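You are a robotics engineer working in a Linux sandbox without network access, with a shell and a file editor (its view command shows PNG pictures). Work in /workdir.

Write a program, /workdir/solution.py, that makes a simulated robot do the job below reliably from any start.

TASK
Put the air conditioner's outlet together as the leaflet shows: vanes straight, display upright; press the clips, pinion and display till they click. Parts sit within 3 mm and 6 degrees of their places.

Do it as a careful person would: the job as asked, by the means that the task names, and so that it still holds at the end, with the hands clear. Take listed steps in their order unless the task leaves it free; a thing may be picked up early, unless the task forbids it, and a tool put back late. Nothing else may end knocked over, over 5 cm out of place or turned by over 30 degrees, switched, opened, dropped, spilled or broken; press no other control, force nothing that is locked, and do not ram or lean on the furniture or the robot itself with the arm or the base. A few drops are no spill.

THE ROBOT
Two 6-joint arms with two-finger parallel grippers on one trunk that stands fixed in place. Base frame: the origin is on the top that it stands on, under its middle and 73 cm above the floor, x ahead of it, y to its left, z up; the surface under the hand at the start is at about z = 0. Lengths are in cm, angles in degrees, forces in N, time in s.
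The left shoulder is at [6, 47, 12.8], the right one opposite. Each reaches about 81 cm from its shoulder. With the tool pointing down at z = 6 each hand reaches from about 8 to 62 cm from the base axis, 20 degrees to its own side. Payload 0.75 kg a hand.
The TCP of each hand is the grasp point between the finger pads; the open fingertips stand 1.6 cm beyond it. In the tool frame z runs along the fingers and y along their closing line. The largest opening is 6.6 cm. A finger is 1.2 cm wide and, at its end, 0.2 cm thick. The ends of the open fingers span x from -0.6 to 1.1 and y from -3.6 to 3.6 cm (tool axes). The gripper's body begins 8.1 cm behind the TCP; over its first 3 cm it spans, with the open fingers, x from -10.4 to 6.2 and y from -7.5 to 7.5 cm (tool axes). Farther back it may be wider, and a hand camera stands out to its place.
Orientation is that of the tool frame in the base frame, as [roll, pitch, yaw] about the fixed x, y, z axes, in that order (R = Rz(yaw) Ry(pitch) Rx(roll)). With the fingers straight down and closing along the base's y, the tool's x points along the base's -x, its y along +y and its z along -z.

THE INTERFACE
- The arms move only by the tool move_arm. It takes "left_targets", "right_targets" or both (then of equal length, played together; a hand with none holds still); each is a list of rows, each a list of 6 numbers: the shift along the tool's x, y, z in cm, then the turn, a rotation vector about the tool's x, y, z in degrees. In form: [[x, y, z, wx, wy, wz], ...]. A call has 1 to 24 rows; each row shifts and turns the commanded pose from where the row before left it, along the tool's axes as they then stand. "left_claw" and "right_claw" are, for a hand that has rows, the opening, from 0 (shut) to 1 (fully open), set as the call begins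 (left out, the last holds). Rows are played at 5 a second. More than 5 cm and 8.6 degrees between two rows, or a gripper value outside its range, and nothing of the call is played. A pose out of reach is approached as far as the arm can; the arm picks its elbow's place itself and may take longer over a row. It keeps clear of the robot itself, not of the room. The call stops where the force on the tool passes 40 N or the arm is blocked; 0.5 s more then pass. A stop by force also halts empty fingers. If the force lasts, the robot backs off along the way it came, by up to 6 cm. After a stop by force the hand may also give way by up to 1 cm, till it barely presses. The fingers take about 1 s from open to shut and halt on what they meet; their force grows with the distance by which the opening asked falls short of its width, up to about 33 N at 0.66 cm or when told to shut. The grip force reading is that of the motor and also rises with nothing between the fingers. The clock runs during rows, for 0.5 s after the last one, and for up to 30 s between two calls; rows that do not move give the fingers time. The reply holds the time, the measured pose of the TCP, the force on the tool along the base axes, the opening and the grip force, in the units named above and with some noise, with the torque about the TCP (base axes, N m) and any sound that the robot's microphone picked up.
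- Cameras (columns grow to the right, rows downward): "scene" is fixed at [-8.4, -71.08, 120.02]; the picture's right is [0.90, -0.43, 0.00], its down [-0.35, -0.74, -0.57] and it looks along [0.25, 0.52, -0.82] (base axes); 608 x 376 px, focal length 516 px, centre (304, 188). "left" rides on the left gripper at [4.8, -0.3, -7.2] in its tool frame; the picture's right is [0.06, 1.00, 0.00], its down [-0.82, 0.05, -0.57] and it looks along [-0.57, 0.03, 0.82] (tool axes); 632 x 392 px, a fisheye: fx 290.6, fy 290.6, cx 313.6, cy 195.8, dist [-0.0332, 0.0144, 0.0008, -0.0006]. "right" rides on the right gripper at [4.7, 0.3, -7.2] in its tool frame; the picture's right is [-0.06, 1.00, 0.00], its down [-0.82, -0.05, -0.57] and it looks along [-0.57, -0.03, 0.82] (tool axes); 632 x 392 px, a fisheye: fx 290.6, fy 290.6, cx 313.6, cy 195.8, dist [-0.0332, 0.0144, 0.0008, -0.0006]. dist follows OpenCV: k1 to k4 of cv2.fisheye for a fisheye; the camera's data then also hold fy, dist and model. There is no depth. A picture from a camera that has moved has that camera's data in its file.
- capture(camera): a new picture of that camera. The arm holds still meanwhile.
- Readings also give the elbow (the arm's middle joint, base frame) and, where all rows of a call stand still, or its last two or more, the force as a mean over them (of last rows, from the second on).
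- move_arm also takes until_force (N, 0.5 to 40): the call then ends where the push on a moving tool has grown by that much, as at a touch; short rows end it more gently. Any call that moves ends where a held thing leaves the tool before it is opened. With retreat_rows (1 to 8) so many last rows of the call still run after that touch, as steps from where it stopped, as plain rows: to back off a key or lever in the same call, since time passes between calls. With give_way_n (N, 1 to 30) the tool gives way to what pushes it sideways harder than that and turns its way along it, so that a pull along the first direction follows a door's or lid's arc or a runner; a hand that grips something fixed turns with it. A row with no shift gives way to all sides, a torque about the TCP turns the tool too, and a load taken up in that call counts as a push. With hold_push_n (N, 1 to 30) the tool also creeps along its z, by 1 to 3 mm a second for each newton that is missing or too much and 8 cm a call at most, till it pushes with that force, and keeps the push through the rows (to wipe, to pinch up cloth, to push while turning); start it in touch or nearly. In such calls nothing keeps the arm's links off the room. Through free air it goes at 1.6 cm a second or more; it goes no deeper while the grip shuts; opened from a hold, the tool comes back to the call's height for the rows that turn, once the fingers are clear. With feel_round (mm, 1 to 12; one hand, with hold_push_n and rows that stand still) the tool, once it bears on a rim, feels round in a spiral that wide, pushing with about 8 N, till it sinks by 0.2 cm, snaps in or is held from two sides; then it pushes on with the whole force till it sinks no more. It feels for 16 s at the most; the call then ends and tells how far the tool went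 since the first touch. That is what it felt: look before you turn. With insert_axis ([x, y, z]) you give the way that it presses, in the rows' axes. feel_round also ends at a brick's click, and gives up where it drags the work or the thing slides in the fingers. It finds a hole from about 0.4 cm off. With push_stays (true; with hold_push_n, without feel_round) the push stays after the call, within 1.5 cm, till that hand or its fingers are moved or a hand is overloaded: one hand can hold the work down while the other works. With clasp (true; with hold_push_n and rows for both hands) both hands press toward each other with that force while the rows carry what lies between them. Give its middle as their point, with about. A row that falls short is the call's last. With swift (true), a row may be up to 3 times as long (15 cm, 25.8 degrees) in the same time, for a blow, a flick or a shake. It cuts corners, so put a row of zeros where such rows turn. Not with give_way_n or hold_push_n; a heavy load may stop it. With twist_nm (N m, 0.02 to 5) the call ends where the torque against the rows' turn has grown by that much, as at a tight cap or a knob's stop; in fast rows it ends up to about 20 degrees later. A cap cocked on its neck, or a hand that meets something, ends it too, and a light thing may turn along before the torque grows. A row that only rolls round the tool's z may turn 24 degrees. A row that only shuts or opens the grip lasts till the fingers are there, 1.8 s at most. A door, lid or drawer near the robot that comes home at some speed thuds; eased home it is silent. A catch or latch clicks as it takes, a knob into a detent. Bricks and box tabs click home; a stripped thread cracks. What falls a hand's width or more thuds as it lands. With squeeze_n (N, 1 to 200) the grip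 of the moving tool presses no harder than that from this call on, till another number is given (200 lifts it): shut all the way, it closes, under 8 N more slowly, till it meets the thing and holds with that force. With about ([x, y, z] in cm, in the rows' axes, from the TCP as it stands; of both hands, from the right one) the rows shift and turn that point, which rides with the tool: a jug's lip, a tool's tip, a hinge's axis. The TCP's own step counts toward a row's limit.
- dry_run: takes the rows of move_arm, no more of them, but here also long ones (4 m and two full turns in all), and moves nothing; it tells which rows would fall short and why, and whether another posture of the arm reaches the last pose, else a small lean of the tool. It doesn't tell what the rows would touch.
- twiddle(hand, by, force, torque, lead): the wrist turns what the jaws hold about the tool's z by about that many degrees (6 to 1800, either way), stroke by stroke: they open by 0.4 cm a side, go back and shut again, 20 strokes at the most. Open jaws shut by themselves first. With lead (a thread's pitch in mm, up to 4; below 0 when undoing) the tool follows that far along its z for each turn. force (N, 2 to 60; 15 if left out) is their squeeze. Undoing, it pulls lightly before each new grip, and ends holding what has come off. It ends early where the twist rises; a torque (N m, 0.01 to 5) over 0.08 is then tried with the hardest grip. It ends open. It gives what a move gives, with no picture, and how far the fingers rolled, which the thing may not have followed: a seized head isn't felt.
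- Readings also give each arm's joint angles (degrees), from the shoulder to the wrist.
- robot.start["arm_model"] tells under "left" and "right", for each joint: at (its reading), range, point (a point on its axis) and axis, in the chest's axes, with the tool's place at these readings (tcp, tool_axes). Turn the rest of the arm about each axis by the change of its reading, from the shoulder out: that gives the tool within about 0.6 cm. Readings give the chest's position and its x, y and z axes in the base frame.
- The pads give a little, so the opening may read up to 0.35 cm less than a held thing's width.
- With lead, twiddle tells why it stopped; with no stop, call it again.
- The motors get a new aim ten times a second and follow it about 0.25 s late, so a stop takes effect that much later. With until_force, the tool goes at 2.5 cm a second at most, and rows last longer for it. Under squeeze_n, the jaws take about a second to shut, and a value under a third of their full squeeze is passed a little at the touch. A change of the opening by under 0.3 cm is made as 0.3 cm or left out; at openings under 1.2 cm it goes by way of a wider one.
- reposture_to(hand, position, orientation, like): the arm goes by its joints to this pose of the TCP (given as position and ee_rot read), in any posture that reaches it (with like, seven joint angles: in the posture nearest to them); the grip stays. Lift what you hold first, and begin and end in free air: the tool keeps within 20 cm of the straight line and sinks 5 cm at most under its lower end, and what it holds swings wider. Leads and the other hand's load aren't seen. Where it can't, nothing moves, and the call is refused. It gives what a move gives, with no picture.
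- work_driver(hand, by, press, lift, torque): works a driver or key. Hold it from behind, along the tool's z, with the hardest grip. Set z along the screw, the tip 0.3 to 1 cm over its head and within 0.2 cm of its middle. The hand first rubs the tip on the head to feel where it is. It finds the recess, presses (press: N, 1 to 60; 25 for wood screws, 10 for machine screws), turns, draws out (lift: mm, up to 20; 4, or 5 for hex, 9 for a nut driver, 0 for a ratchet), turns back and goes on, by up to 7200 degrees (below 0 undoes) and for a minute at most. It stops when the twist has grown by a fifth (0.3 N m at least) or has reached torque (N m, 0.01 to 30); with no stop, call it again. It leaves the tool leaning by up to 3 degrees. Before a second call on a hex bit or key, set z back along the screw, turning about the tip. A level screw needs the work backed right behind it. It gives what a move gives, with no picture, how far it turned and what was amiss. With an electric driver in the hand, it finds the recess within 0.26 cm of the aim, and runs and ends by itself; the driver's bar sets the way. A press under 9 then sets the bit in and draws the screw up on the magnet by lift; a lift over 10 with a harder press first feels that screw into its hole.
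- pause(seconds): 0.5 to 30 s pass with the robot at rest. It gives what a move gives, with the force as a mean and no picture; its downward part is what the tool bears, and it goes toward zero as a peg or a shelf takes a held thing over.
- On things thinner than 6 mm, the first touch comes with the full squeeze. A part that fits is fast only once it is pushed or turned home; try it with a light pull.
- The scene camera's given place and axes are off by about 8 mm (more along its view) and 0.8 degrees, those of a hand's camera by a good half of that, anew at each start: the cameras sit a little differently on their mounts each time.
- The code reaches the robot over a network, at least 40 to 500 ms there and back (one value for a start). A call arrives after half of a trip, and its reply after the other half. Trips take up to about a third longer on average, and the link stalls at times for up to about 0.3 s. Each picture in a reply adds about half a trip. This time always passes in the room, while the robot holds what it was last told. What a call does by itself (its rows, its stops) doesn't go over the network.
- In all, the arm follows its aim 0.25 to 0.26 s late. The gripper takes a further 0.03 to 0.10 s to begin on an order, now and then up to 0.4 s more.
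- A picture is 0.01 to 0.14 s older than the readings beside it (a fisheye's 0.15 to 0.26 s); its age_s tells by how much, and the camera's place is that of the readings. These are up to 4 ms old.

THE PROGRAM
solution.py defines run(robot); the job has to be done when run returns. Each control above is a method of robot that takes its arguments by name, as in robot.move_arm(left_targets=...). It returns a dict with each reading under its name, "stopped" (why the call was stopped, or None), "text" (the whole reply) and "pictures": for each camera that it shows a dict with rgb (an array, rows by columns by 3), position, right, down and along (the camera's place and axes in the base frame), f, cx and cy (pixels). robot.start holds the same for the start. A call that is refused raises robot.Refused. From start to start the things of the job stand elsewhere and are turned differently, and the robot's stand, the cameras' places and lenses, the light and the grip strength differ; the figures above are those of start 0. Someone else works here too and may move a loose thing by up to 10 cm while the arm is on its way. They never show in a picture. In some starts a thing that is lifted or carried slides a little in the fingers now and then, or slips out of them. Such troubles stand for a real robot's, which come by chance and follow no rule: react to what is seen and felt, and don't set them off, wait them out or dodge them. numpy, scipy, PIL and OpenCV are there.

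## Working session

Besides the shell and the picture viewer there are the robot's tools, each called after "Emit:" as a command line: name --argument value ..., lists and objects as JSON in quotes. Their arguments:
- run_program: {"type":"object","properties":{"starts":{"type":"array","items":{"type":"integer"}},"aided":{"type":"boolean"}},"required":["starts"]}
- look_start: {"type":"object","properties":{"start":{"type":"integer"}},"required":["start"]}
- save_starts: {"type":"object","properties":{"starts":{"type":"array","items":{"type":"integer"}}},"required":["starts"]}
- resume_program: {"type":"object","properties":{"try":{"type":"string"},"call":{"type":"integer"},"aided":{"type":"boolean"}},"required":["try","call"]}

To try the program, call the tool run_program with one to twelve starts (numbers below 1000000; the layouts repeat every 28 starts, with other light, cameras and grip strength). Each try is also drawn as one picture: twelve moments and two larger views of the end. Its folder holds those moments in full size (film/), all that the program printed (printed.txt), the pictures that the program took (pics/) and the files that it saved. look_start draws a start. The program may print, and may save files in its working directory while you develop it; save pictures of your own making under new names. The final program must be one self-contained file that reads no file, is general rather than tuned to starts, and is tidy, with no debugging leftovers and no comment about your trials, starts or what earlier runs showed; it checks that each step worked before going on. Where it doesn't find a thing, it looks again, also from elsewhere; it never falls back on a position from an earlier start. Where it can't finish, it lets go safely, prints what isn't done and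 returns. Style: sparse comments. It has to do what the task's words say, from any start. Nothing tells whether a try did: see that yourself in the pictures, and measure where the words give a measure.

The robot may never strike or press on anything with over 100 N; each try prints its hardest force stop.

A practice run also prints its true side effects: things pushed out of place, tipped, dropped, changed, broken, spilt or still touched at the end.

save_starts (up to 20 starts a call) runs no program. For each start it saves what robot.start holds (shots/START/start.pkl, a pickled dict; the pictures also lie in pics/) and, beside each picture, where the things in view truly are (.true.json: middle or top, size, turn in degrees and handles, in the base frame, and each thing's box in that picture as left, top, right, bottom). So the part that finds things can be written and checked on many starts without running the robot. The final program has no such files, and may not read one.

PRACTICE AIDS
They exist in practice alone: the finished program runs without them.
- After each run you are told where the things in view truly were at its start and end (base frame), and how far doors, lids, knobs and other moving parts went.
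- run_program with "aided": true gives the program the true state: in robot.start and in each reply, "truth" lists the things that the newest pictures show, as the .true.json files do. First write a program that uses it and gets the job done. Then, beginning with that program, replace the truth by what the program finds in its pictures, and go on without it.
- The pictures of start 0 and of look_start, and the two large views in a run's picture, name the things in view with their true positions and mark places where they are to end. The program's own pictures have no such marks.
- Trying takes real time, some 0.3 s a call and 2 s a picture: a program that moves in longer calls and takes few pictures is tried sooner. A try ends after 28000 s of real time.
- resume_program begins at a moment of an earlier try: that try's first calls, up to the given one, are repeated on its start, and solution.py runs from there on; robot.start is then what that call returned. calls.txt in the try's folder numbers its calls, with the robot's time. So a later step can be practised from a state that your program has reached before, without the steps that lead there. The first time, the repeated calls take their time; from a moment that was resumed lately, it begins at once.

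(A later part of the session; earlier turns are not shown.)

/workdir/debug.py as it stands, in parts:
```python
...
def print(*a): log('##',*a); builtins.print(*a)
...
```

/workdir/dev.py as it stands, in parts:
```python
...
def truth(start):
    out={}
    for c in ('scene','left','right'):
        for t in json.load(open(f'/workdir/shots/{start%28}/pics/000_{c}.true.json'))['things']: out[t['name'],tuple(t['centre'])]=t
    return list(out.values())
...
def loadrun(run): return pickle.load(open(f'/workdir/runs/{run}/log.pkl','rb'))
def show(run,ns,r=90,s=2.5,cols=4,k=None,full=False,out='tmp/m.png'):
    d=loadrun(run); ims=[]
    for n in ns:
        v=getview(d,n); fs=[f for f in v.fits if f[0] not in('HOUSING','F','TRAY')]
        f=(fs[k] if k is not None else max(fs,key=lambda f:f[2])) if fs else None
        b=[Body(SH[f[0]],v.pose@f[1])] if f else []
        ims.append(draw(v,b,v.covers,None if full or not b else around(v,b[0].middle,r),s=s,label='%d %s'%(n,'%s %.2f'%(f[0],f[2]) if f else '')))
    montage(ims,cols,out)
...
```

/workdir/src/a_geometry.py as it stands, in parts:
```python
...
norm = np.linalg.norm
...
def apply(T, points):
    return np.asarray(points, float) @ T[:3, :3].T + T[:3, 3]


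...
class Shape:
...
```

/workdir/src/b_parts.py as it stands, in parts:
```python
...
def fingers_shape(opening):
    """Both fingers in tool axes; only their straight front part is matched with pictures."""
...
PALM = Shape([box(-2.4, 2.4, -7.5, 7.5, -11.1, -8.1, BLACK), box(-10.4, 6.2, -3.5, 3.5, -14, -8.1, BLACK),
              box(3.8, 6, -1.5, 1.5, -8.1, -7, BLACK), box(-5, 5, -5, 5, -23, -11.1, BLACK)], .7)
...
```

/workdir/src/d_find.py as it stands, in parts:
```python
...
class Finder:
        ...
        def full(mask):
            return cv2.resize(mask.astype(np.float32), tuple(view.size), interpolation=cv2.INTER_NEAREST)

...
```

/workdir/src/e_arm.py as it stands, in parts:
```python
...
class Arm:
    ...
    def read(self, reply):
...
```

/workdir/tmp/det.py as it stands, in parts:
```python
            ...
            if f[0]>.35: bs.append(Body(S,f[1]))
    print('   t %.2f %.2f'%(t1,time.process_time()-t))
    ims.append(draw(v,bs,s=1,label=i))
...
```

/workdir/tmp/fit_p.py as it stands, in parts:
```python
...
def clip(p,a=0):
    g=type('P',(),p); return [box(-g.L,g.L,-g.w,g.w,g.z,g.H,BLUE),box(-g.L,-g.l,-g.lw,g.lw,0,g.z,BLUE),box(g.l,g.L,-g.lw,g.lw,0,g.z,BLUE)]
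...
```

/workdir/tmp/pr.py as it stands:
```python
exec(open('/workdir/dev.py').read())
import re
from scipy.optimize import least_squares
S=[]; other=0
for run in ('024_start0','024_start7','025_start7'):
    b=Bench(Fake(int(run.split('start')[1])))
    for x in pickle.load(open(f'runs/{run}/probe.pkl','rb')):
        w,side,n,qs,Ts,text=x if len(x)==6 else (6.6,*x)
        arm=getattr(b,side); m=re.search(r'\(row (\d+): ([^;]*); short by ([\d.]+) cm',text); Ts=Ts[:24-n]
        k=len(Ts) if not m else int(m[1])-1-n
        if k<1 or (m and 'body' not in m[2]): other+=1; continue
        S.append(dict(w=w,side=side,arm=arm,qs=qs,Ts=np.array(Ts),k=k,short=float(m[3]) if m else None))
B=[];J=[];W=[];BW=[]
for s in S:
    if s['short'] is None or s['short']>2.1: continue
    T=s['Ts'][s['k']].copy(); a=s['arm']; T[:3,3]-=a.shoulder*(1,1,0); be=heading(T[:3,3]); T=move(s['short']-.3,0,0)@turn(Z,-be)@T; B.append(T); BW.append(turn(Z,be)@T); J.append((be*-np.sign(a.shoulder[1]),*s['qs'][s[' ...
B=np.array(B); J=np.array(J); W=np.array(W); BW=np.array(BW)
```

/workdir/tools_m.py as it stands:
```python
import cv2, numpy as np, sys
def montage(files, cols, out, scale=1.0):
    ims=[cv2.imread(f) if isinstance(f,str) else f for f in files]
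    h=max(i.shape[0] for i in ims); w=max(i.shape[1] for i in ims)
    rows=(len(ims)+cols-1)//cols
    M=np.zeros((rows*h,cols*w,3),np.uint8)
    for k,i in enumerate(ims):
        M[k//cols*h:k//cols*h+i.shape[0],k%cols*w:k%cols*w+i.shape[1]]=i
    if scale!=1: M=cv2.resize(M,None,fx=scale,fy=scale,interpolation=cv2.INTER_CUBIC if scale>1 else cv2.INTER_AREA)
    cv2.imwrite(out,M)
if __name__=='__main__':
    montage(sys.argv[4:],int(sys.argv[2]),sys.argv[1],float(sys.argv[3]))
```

```bash
cd /workdir; export OMP_NUM_THREADS=1 OPENBLAS_NUM_THREADS=1; cat > tmp/t.py <<'E'
exec(open('/workdir/tmp/pr.py').read())
k=B[:,2,3]<9; B,W,J=B[k],W[k],J[k]; print(len(B))
def dist(p,nf,B=B,W=W):
    h0,h1=p[:2]; sp=p[2:].reshape(-1,4); n=len(sp)
    L=np.tile(sp[:,:3],(len(B),1,1)); L[:,:nf,1]+=W[:,None]/2; L=np.concatenate([L,L*(1,-1,1)],1)
    P=L@B[:,:3,:3].transpose(0,2,1)+B[:,None,:3,3]
    d=np.sqrt(P[...,0]**2+P[...,1]**2+(P[...,2]-np.clip(P[...,2],h0,h1))**2)-np.tile(sp[:,3],2)
    return d.min(1),d.argmin(1)%n
rng=np.random.default_rng(0)
for nf,n in ((2,3),(2,4),(3,5)):
    best=None
    for t in range(14):
        p0=np.r_[0,4,np.c_[rng.normal(0,2,n),rng.uniform(0,3,n),np.r_[np.linspace(0,-6,nf),rng.uniform(-15,-6,n-nf)],rng.uniform(12,15,n)].ravel()]
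        r=least_squares(lambda p:np.r_[dist(p,nf)[0],.02*(p-p0)],p0,loss='soft_l1',f_scale=.3,max_nfev=60)
        if best is None or r.cost<best.cost: best=r
    d,w=dist(best.x,nf); print(n,best.cost,np.percentile(d,(1,5,25,50,75,95,99)),best.x[:2]); print(np.c_[best.x[2:].reshape(-1,4),np.bincount(w,minlength=n)])
for a in range(-30,100,10): print(a,'%.2f %.2f'%(d[(J[:,0]>a)&(J[:,0]<a+10)].mean(),d[(J[:,0]>a)&(J[:,0]<a+10)].std()),end=' | ')
print()
# real hand against cylinders
def pts(w):
    return np.vstack([Shape(fingers_shape(round(w,1)).solids,.6).points,Shape(PALM.solids[:3],1.5).points])
PW={w:pts(w) for w in np.unique(W.round(0))}
PP=[apply(T,PW[w.round(0)]) for T,w in zip(B,W)]
im=np.full((700,700,3),255,np.uint8)
for P in PP:
    u=np.c_[np.hypot(P[:,0],P[:,1])*30,650-P[:,2]*30].astype(int); u=u[(u>=0).all(1)&(u<700).all(1)]; im[u[:,1],u[:,0]]=0
for r in range(0,23): cv2.putText(im,str(r),(r*30,690),0,.35,(0,0,255)); cv2.putText(im,str(r),(0,650-r*30),0,.35,(0,0,255))
cv2.imwrite('tmp/m.png',im)
E
python3 tmp/t.py
```

```text
1361
3 139.68392457619234 [-1.45 -1.01 -0.4  -0.02  0.44  1.19  2.3 ] [0.   4.08]
[[  0.16   0.33   0.04  12.07 408.  ]
 [ -0.1    0.3   -6.5   14.95 676.  ]
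 [ -0.74   0.48 -14.59  19.04 277.  ]]
4 128.36656139099475 [-1.53 -1.01 -0.38 -0.02  0.42  1.04  1.75] [0.   4.07]
[[  0.14   0.31   0.13  12.02 378.  ]
 [ -0.11   0.21  -5.73  14.7  638.  ]
 [ -7.09  -0.   -17.34  16.79  62.  ]
 [  0.02   3.49 -11.92  15.99 283.  ]]
5 128.03267523771086 [-1.61 -1.02 -0.4  -0.01  0.41  1.01  1.72] [0.   4.12]
[[  0.07   0.39   0.95  11.47 293.  ]
 [ -0.05   0.21  -4.96  14.41 680.  ]
 [  1.12   2.02  -9.13  12.07   0.  ]
 [ -0.18   5.35 -11.5   14.42 229.  ]
 [ -0.83  -0.   -14.53  19.04 159.  ]]
-30 0.22 0.61 | -20 0.11 0.73 | -10 0.07 0.56 | 0 -0.11 0.54 | 10 -0.04 0.65 | 20 0.12 0.54 | 30 0.14 0.59 | 40 0.22 0.59 | 50 -0.03 0.64 | 60 -0.29 0.57 | 70 -0.25 0.62 | 80 -0.04 0.74 | 90 0.14 0.71 | 
```

View /workdir/tmp/m.png

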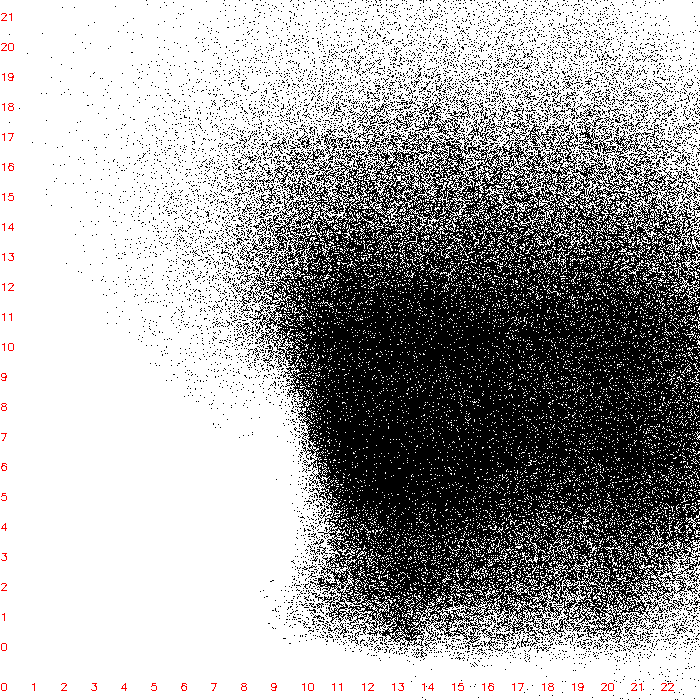

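```bash
cd /workdir; export OMP_NUM_THREADS=1 OPENBLAS_NUM_THREADS=1; cat > tmp/t.py <<'E'
exec(open('/workdir/tmp/pr.py').read())
k=B[:,2,3]<9; B,W,J=B[k],W[k],J[k]
def dist(p):
    out=[]
    for (z,r,h),y in zip(p.reshape(-1,3),(W/2,W/2,0*W)):
        for s in (1,-1):
            P=B[:,:3,3]+B[:,:3,2]*z+B[:,:3,1]*(s*y)[:,None]; out.append(norm(P-(0,0,h),axis=1)-r)
    return np.min(out,0)
for p0 in ([0,12,4,-6,15,4,-14,19,4],[1,12,4,-4,13,6,-10,16,4],[1,12,2,-5,13,3,-12,16,8]):
    r=least_squares(dist,np.array(p0,float),loss='soft_l1',f_scale=.3); d=dist(r.x); print(r.cost,r.x,np.percentile(d,(1,5,25,50,75,95,99)))
    m=B[:,0,3]<14.5; print('   near',np.percentile(d[m],(1,5,25,50,75,95,99)))
# the closest approaches that were allowed, low down
m=np.flatnonzero((B[:,2,3]<3)&(B[:,0,3]<12.3)); print(np.c_[W,B[:,0,3],B[:,2,3],B[:,:3,2],B[:,0,1],d][m][:40])
E
python3 tmp/t.py
```

```text
122.4227247231473 [  1.46  11.55   5.71  -4.97  14.46   4.36 -11.18  24.68  -6.16] [-1.26 -0.93 -0.38 -0.01  0.38  0.97  2.27]
   near [-1.25 -0.98 -0.49 -0.19  0.17  0.65  0.83]
122.95324989339632 [  0.58  12.     5.63  -5.75  14.83   4.04 -11.18  24.68  -6.22] [-1.26 -0.89 -0.37 -0.01  0.38  0.99  2.32]
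   near [-1.2  -0.93 -0.5  -0.18  0.17  0.64  0.94]
122.42272472283166 [  1.46  11.55   5.71  -4.97  14.46   4.36 -11.18  24.68  -6.16] [-1.26 -0.93 -0.38 -0.01  0.38  0.97  2.27]
   near [-1.25 -0.98 -0.49 -0.19  0.17  0.65  0.83]
[[ 6.6  11.5   2.58 -0.61  0.11 -0.79  0.06  0.25]
 [ 6.6  11.7   1.61 -0.7   0.26 -0.66  0.32 -0.31]
 [ 6.6  12.3   2.23 -0.78 -0.22 -0.59 -0.27 -0.05]
 [ 6.6  11.2   2.9  -0.37  0.07 -0.93  0.18 -1.12]
 [ 6.6  11.8   1.78 -0.65  0.08 -0.76 -0.25 -0.05]
 [ 6.6  12.3   2.47 -0.4   0.22 -0.89 -0.56 -1.16]
 [ 6.6  12.1   2.09 -0.66 -0.02 -0.75  0.1   0.53]
 [ 6.6  12.1   1.61 -0.38 -0.03 -0.92  0.14 -0.4 ]
 [ 6.6  12.1   2.21 -0.46 -0.21 -0.86 -0.42 -0.68]
 [ 6.6  10.8   2.25 -0.81 -0.23 -0.54 -0.26 -1.35]
 [ 6.6  11.5   2.24 -0.77  0.05 -0.64  0.02  0.2 ]
 [ 6.6  11.5   1.75 -0.81  0.14 -0.58  0.2  -0.41]
 [ 6.6  11.8   2.48 -0.33  0.04 -0.94 -0.02 -0.41]
 [ 6.6  11.7   1.59 -0.71  0.11 -0.69  0.18  0.13]
 [ 6.6  12.3   2.51 -0.78 -0.07 -0.62 -0.11  0.39]
 [ 6.6  11.6   1.55 -0.66  0.13 -0.74  0.23 -0.02]
 [ 6.6  12.1   1.88 -0.24 -0.04 -0.97  0.14 -1.05]
 [ 3.99 10.9   2.25 -0.81 -0.23 -0.54 -0.26 -1.26]
 [ 3.99 12.3   2.26 -0.82  0.19 -0.53  0.24 -0.01]
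 [ 3.99 11.5   2.24 -0.77  0.05 -0.64  0.02 -0.1 ]
 [ 3.99 12.1   2.01 -0.54  0.34 -0.77  0.44 -0.06]
 [ 1.99 11.7   1.75 -0.81  0.14 -0.58  0.2  -0.16]
 [ 1.99 12.2   1.84 -0.37  0.15 -0.91 -0.58 -0.72]
 [ 1.99 12.2   2.48 -0.33  0.04 -0.94 -0.02 -0.33]
 [ 1.99 11.8   2.97 -0.61 -0.11 -0.78 -0.23 -0.18]
 [ 1.99 12.1   2.64 -0.46  0.04 -0.88 -0.25  0.01]
 [ 1.99 11.9   2.3  -0.81 -0.28 -0.52 -0.35 -0.38]
 [ 1.99 11.7   1.59 -0.71  0.11 -0.69  0.18  0.13]
 [ 1.99 11.9   2.22 -0.78 -0.07 -0.62 -0.11 -0.01]
 [ 1.99 11.5   1.68 -0.52 -0.28 -0.81 -0.55 -0.69]
 [ 0.   10.6   1.55 -0.66  0.13 -0.74  0.23 -0.58]
 [ 0.   11.8   2.82 -0.32 -0.28 -0.91 -0.76 -0.69]
 [ 0.   11.    2.14 -0.46  0.18 -0.87  0.35 -0.99]
 [ 0.   11.7   1.68 -0.59  0.14 -0.79  0.26  0.16]
 [ 0.   11.9   1.75 -0.58  0.01 -0.81 -0.    0.38]
 [ 0.   11.7   2.09 -0.7  -0.46 -0.55 -0.54  0.03]
 [ 0.   12.1   2.79 -0.48 -0.71 -0.51  0.83 -0.52]
 [ 0.   11.5   2.69 -0.77 -0.2  -0.61 -0.26 -0.46]
 [ 0.   11.1   2.78 -0.54 -0.65 -0.53  0.8  -0.84]]
```

```bash
cd /workdir; export OMP_NUM_THREADS=1 OPENBLAS_NUM_THREADS=1; cat > tmp/t.py <<'E'
exec(open('/workdir/dev.py').read())
for st in range(28):
    print(st,[(t['name'],t['centre'],t['yaw']) for t in truth(st) if not any(t['name'].endswith(k) for k in 'vane bar flap clip motor pinion module'.split())],end='; ')
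E
python3 tmp/t.py; echo; grep -v "  cmd\|steer\|> rise" runs/023_start29/log.txt | grep -A32 "PLAN pinion" | cut -c1-150 | head -60; grep -h "grip " runs/023_start{29,35,38}/log.txt | awk '{print $2}' | sort -n | uniq -c | head -12
```

```text
0 []; 1 []; 2 []; 3 []; 4 []; 5 []; 6 []; 7 []; 8 []; 9 []; 10 []; 11 []; 12 []; 13 []; 14 []; 15 []; 16 []; 17 [('louvre rest', [42.3, 5.1, 0.6], -104.0)]; 18 []; 19 []; 20 []; 21 []; 22 []; 23 []; 24 []; 25 []; 26 []; 27 []; 
PLAN pinion t2104 c1134 right from [ 55.4 -19.2   0.8] lean (-5, 0) w 2.16 -> [ 25.  -15.2   2.9] lean (-5, 0) slop 0 up 0 SEAT
[148 r c1139]
     check PINION 0.95 sup 0.98 shown 1.00 [-0.08 -0.15  0.05 -0.07 -0.03 -2.35] [ 55.33 -19.36   0.88]
     fingers 3.96 -> 3.94 f 0 moved [ 0.1 -0.1 -0.8]
     fingers 0.00 -> 2.05 f 33 moved [-0.  -0.2 -0.5]
[149 r c1159]
     grip 0.73 of 0.56 0.73 [-0.02  0.   -0.12  0.26 -9.34  0.02] w 2.05
## the pinion has slid in the fingers
   > take_stock
[150 r c1164]
     grip 0.58 of 0.58 0.54 [-0.04 -0.   -0.02 -0.02  0.39 -0.01] w 2.02
PLAN pinion t2172 c1164 right from [ 43.5 -19.6   6.3] lean (-2, 0) w 2.16 -> [ 25.  -15.2   2.9] lean (-15, 0) slop 0 up 0 SEAT
   > insert
[151 r c1167 H 0.76 d[-0.31 -0.23 -0.39]]
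     grip 0.38 of 0.43 0.69 [ 0.    0.   -0.    0.01 -0.01  0.  ] w 2.02
[152 r c1172 H 0.80 d[-0.13 -0.21 -0.32]]
     grip 0.47 of 0.48 0.64 [-0.    0.   -0.    0.01  0.05  0.  ] w 2.02
   > press
   REPLY right None ['heard: snap']
   > let_go
     fingers 3.12 -> 3.14 f 0 moved [-0. -0.  0.]
     fingers 6.60 -> 6.59 f 0 moved [0.3 0.3 0.8]
PLAN display t2229 c1197 right from [ 32.6 -25.    1.1] lean (5, 0) w 3.20 -> [9.5 9.  0. ] lean (5, 0) slop 0 up 0 
[153 r c1201 H 0.75 d[-0.06 -0.39 -0.33]]
     check DISPLAY 0.81 sup 0.97 shown 1.00 [-0.04 -0.01 -0.01 -0.26 -0.47  0.12] [ 32.59 -25.01   1.1 ]
     fingers 5.00 -> 4.99 f 0 moved [-0.   0.3 -0.3]
     fingers 0.00 -> 3.07 f 33 moved [-0.4  0.1 -0.6]
[154 r c1217 H 0.83 d[0.1  0.04 0.29]]
     grip 0.97 of 0.97 [-0.04  0.    0.02  0.19 -0.19  0.12] w 3.07
   > set_down
[155 r c1221]
     grip 0.96 of 0.96 [ 0.   -0.    0.   -0.01  0.12  0.05] w 3.07
   > let_go
     fingers 4.17 -> 4.19 f 0 moved [ 0.3 -0.1  0.1]
     fingers 6.60 -> 6.59 f 0 moved [-0.   0.   0.2]
[156 r c1234 H 0.81 d[-0.37  0.23  0.04]]
     check DISPLAY 0.82 sup 0.97 shown 1.00 [-0.03  0.09 -0.04 -0.74  0.06  0.09] [9.47 9.09 1.07]
PLAN display t2306 c1234 left from [9.5 9.1 1.1] lean (1, 0) w 3.20 -> [24.1 21.   0.8] lean (0, 0) slop 0 up 0 SEAT
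[157 l c1239 H 0.75 d[-0.06  0.4  -0.68]]
     check DISPLAY 0.73 sup 0.88 shown 1.00 [-0.   -0.11 -0.02  0.84 -0.16  0.34] [9.47 8.98 1.05]
     fingers 5.00 -> 4.96 f 0 moved [-0.2  0.4 -0.7]
     fingers 0.00 -> 3.07 f 33 moved [ 0.   0.4 -1.5]
[158 l c1255]
     grip 0.91 of 0.91 [ 0.01 -0.01  0.01  0.64  0.07 -0.22] w 3.07
      1 0.38
      1 0.45
      1 0.46
      1 0.47
      2 0.51
      1 0.52
      2 0.53
      2 0.55
      2 0.56
      1 0.57
      4 0.58
      6 0.59
```

```bash
cd /workdir; export OMP_NUM_THREADS=1 OPENBLAS_NUM_THREADS=1; cat > tmp/t.py <<'E'
exec(open('/workdir/dev.py').read())
show('023_start29',[148,149,150,151,152,149],r=60,s=3.5,cols=3,k=-1)
E
python3 tmp/t.py; grep -v "steer\|> rise" runs/023_start29/log.txt | grep -A60 "^\[152" | cut -c1-110 | head -36
```

```text
[152 r c1172 H 0.80 d[-0.13 -0.21 -0.32]]
     grip 0.47 of 0.48 0.64 [-0.    0.   -0.    0.01  0.05  0.  ] w 2.02
        cmd  -0.2  -0.3  -1.5 | off   0.2   0.1   5.0    0.2  -0.1   0.1 | F   2.9   0.4   4.6 b 4.1 push -0.4
        cmd  -0.1  -0.1  -1.5 | off  -0.5   0.0   2.2   -0.1   0.2   0.1 | F  -3.9   0.3   2.0 b 1.9 push -2.6
        cmd   0.4  -0.0  -1.5 | off  -0.8   0.0   1.2   -0.3   0.3   0.1 | F  -3.9   0.2   2.2 b 1.4 push -3.1
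        cmd   0.5  -0.0  -1.5 | off   0.4  -0.3   0.2   -0.0   0.1  -0.0 | F   2.1   0.5   3.6 b 3.1 push -1.4
        cmd  -0.3   0.2  -1.5 | off   1.0  -0.4   5.1    0.1  -0.0  -0.1 | F   1.3   0.5   4.5 b 3.8 push -0.7
        cmd  -0.7   0.2  -1.5 | off   0.2  -0.4   3.1    0.1  -0.1  -0.1 | F   3.8  -0.0   4.8 b 4.5 push 0.0
        cmd  -0.1   0.3  -1.5 | off   0.5  -0.4   2.6    0.3  -0.1  -0.1 | F   2.6   0.1   4.7 b 4.3 push -0.2
        cmd  -0.3   0.3  -1.5 | off  -0.2  -0.3   0.7    0.2  -0.1  -0.1 | F   3.0   0.2   5.1 b 4.8 push 0.3
        cmd   0.1   0.2  -1.2 | off  -0.3   0.0   0.2   -0.0  -0.4  -0.1 | F  -5.3   0.2   4.6 b 3.5 push -1.0
        cmd   0.1  -0.0  -2.5 | off  -0.0   0.5   3.3   -0.1  -0.3  -0.0 | F  -2.8   0.1   6.4 b 5.4 push 0.9
        cmd   0.0  -0.2  -2.5 | off  -0.0   0.7   2.8   -0.0   0.0   0.2 | F  -3.6   0.4   9.8 b 8.4 push 3.9
        cmd   0.0  -0.2  -2.5 | off   0.1   0.5   2.0   -0.0   0.0   0.2 | F  -2.2   0.1  13.6 b 12.1 push 7.6
   > press
        cmd   0.0   0.0  -1.2 | off   0.2   0.5   2.0   -0.0   0.0   0.2 | F  -3.7   0.6  15.5 b 14.6 push 10.
        cmd   0.0   0.0  -1.2 | off   0.1   0.4   2.0   -0.0   0.0   0.2 | F  -2.9   0.1  18.6 b 17.1 push 12.
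        cmd   0.0   0.0  -1.2 | off   0.1   0.5   1.9    0.0   0.0   0.2 | F  -2.6   0.5  20.9 b 19.4 push 14.
        cmd   0.0   0.0  -1.2 | off   0.2   0.4   1.7    0.0   0.0   0.2 | F  -2.7   0.5  22.5 b 20.7 push 16.
        cmd   0.0   0.0  -1.2 | off   0.2   0.5   1.1    0.1  -0.1   0.2 | F   0.7   0.2  24.5 b 23.4 push 18.
        cmd   0.0   0.0  -1.2 | off   0.3   0.5   0.6    0.2  -0.1   0.2 | F  -1.4   0.4  25.7 b 24.2 push 19.
        cmd   0.0   0.0  -1.2 | off   0.4   0.4  -0.2    0.2  -0.2   0.2 | F  -2.7   0.6  24.5 b 22.7 push 18.
   REPLY right None ['heard: snap']
        cmd   0.0   0.0  -1.2 | off   0.9   0.6  -1.4    0.3  -0.2   0.3 | F  -3.0   0.5  24.9 b 23.0 push 18.
   > let_go
        cmd   0.0   0.0   8.2 | off   0.7   0.6  -1.6    0.2  -0.1   0.3 | F  -7.2   0.6   8.9 b 8.3 push 3.8
        cmd   0.0   0.0   2.3 | off   0.2   0.5  -1.5    0.1  -0.1   0.3 | F  -5.4   0.5   4.1 b 4.1 push -0.4
     fingers 3.12 -> 3.14 f 0 moved [-0. -0.  0.]
     fingers 6.60 -> 6.59 f 0 moved [0.3 0.3 0.8]
PLAN display t2229 c1197 right from [ 32.6 -25.    1.1] lean (5, 0) w 3.20 -> [9.5 9.  0. ] lean (5, 0) slop 0
[153 r c1201 H 0.75 d[-0.06 -0.39 -0.33]]
     check DISPLAY 0.81 sup 0.97 shown 1.00 [-0.04 -0.01 -0.01 -0.26 -0.47  0.12] [ 32.59 -25.01   1.1 ]
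     fingers 5.00 -> 4.99 f 0 moved [-0.   0.3 -0.3]
        cmd  -0.1  -1.0  -3.5 | off   0.1   1.3   5.1    0.1  -0.0   0.2 | F   9.1  -0.3   0.7 b 1.8 push -2.7
        cmd  -0.1  -0.9  -3.5 | off   0.2   0.7   4.0    0.3  -0.4   0.1 | F   5.7   0.2   2.4 b 2.6 push -1.9
        cmd  -0.2  -0.5  -3.5 | off   0.3   0.1   0.7    0.2  -0.3  -0.1 | F  -1.1   0.5   2.4 b 3.2 push -1.3
```

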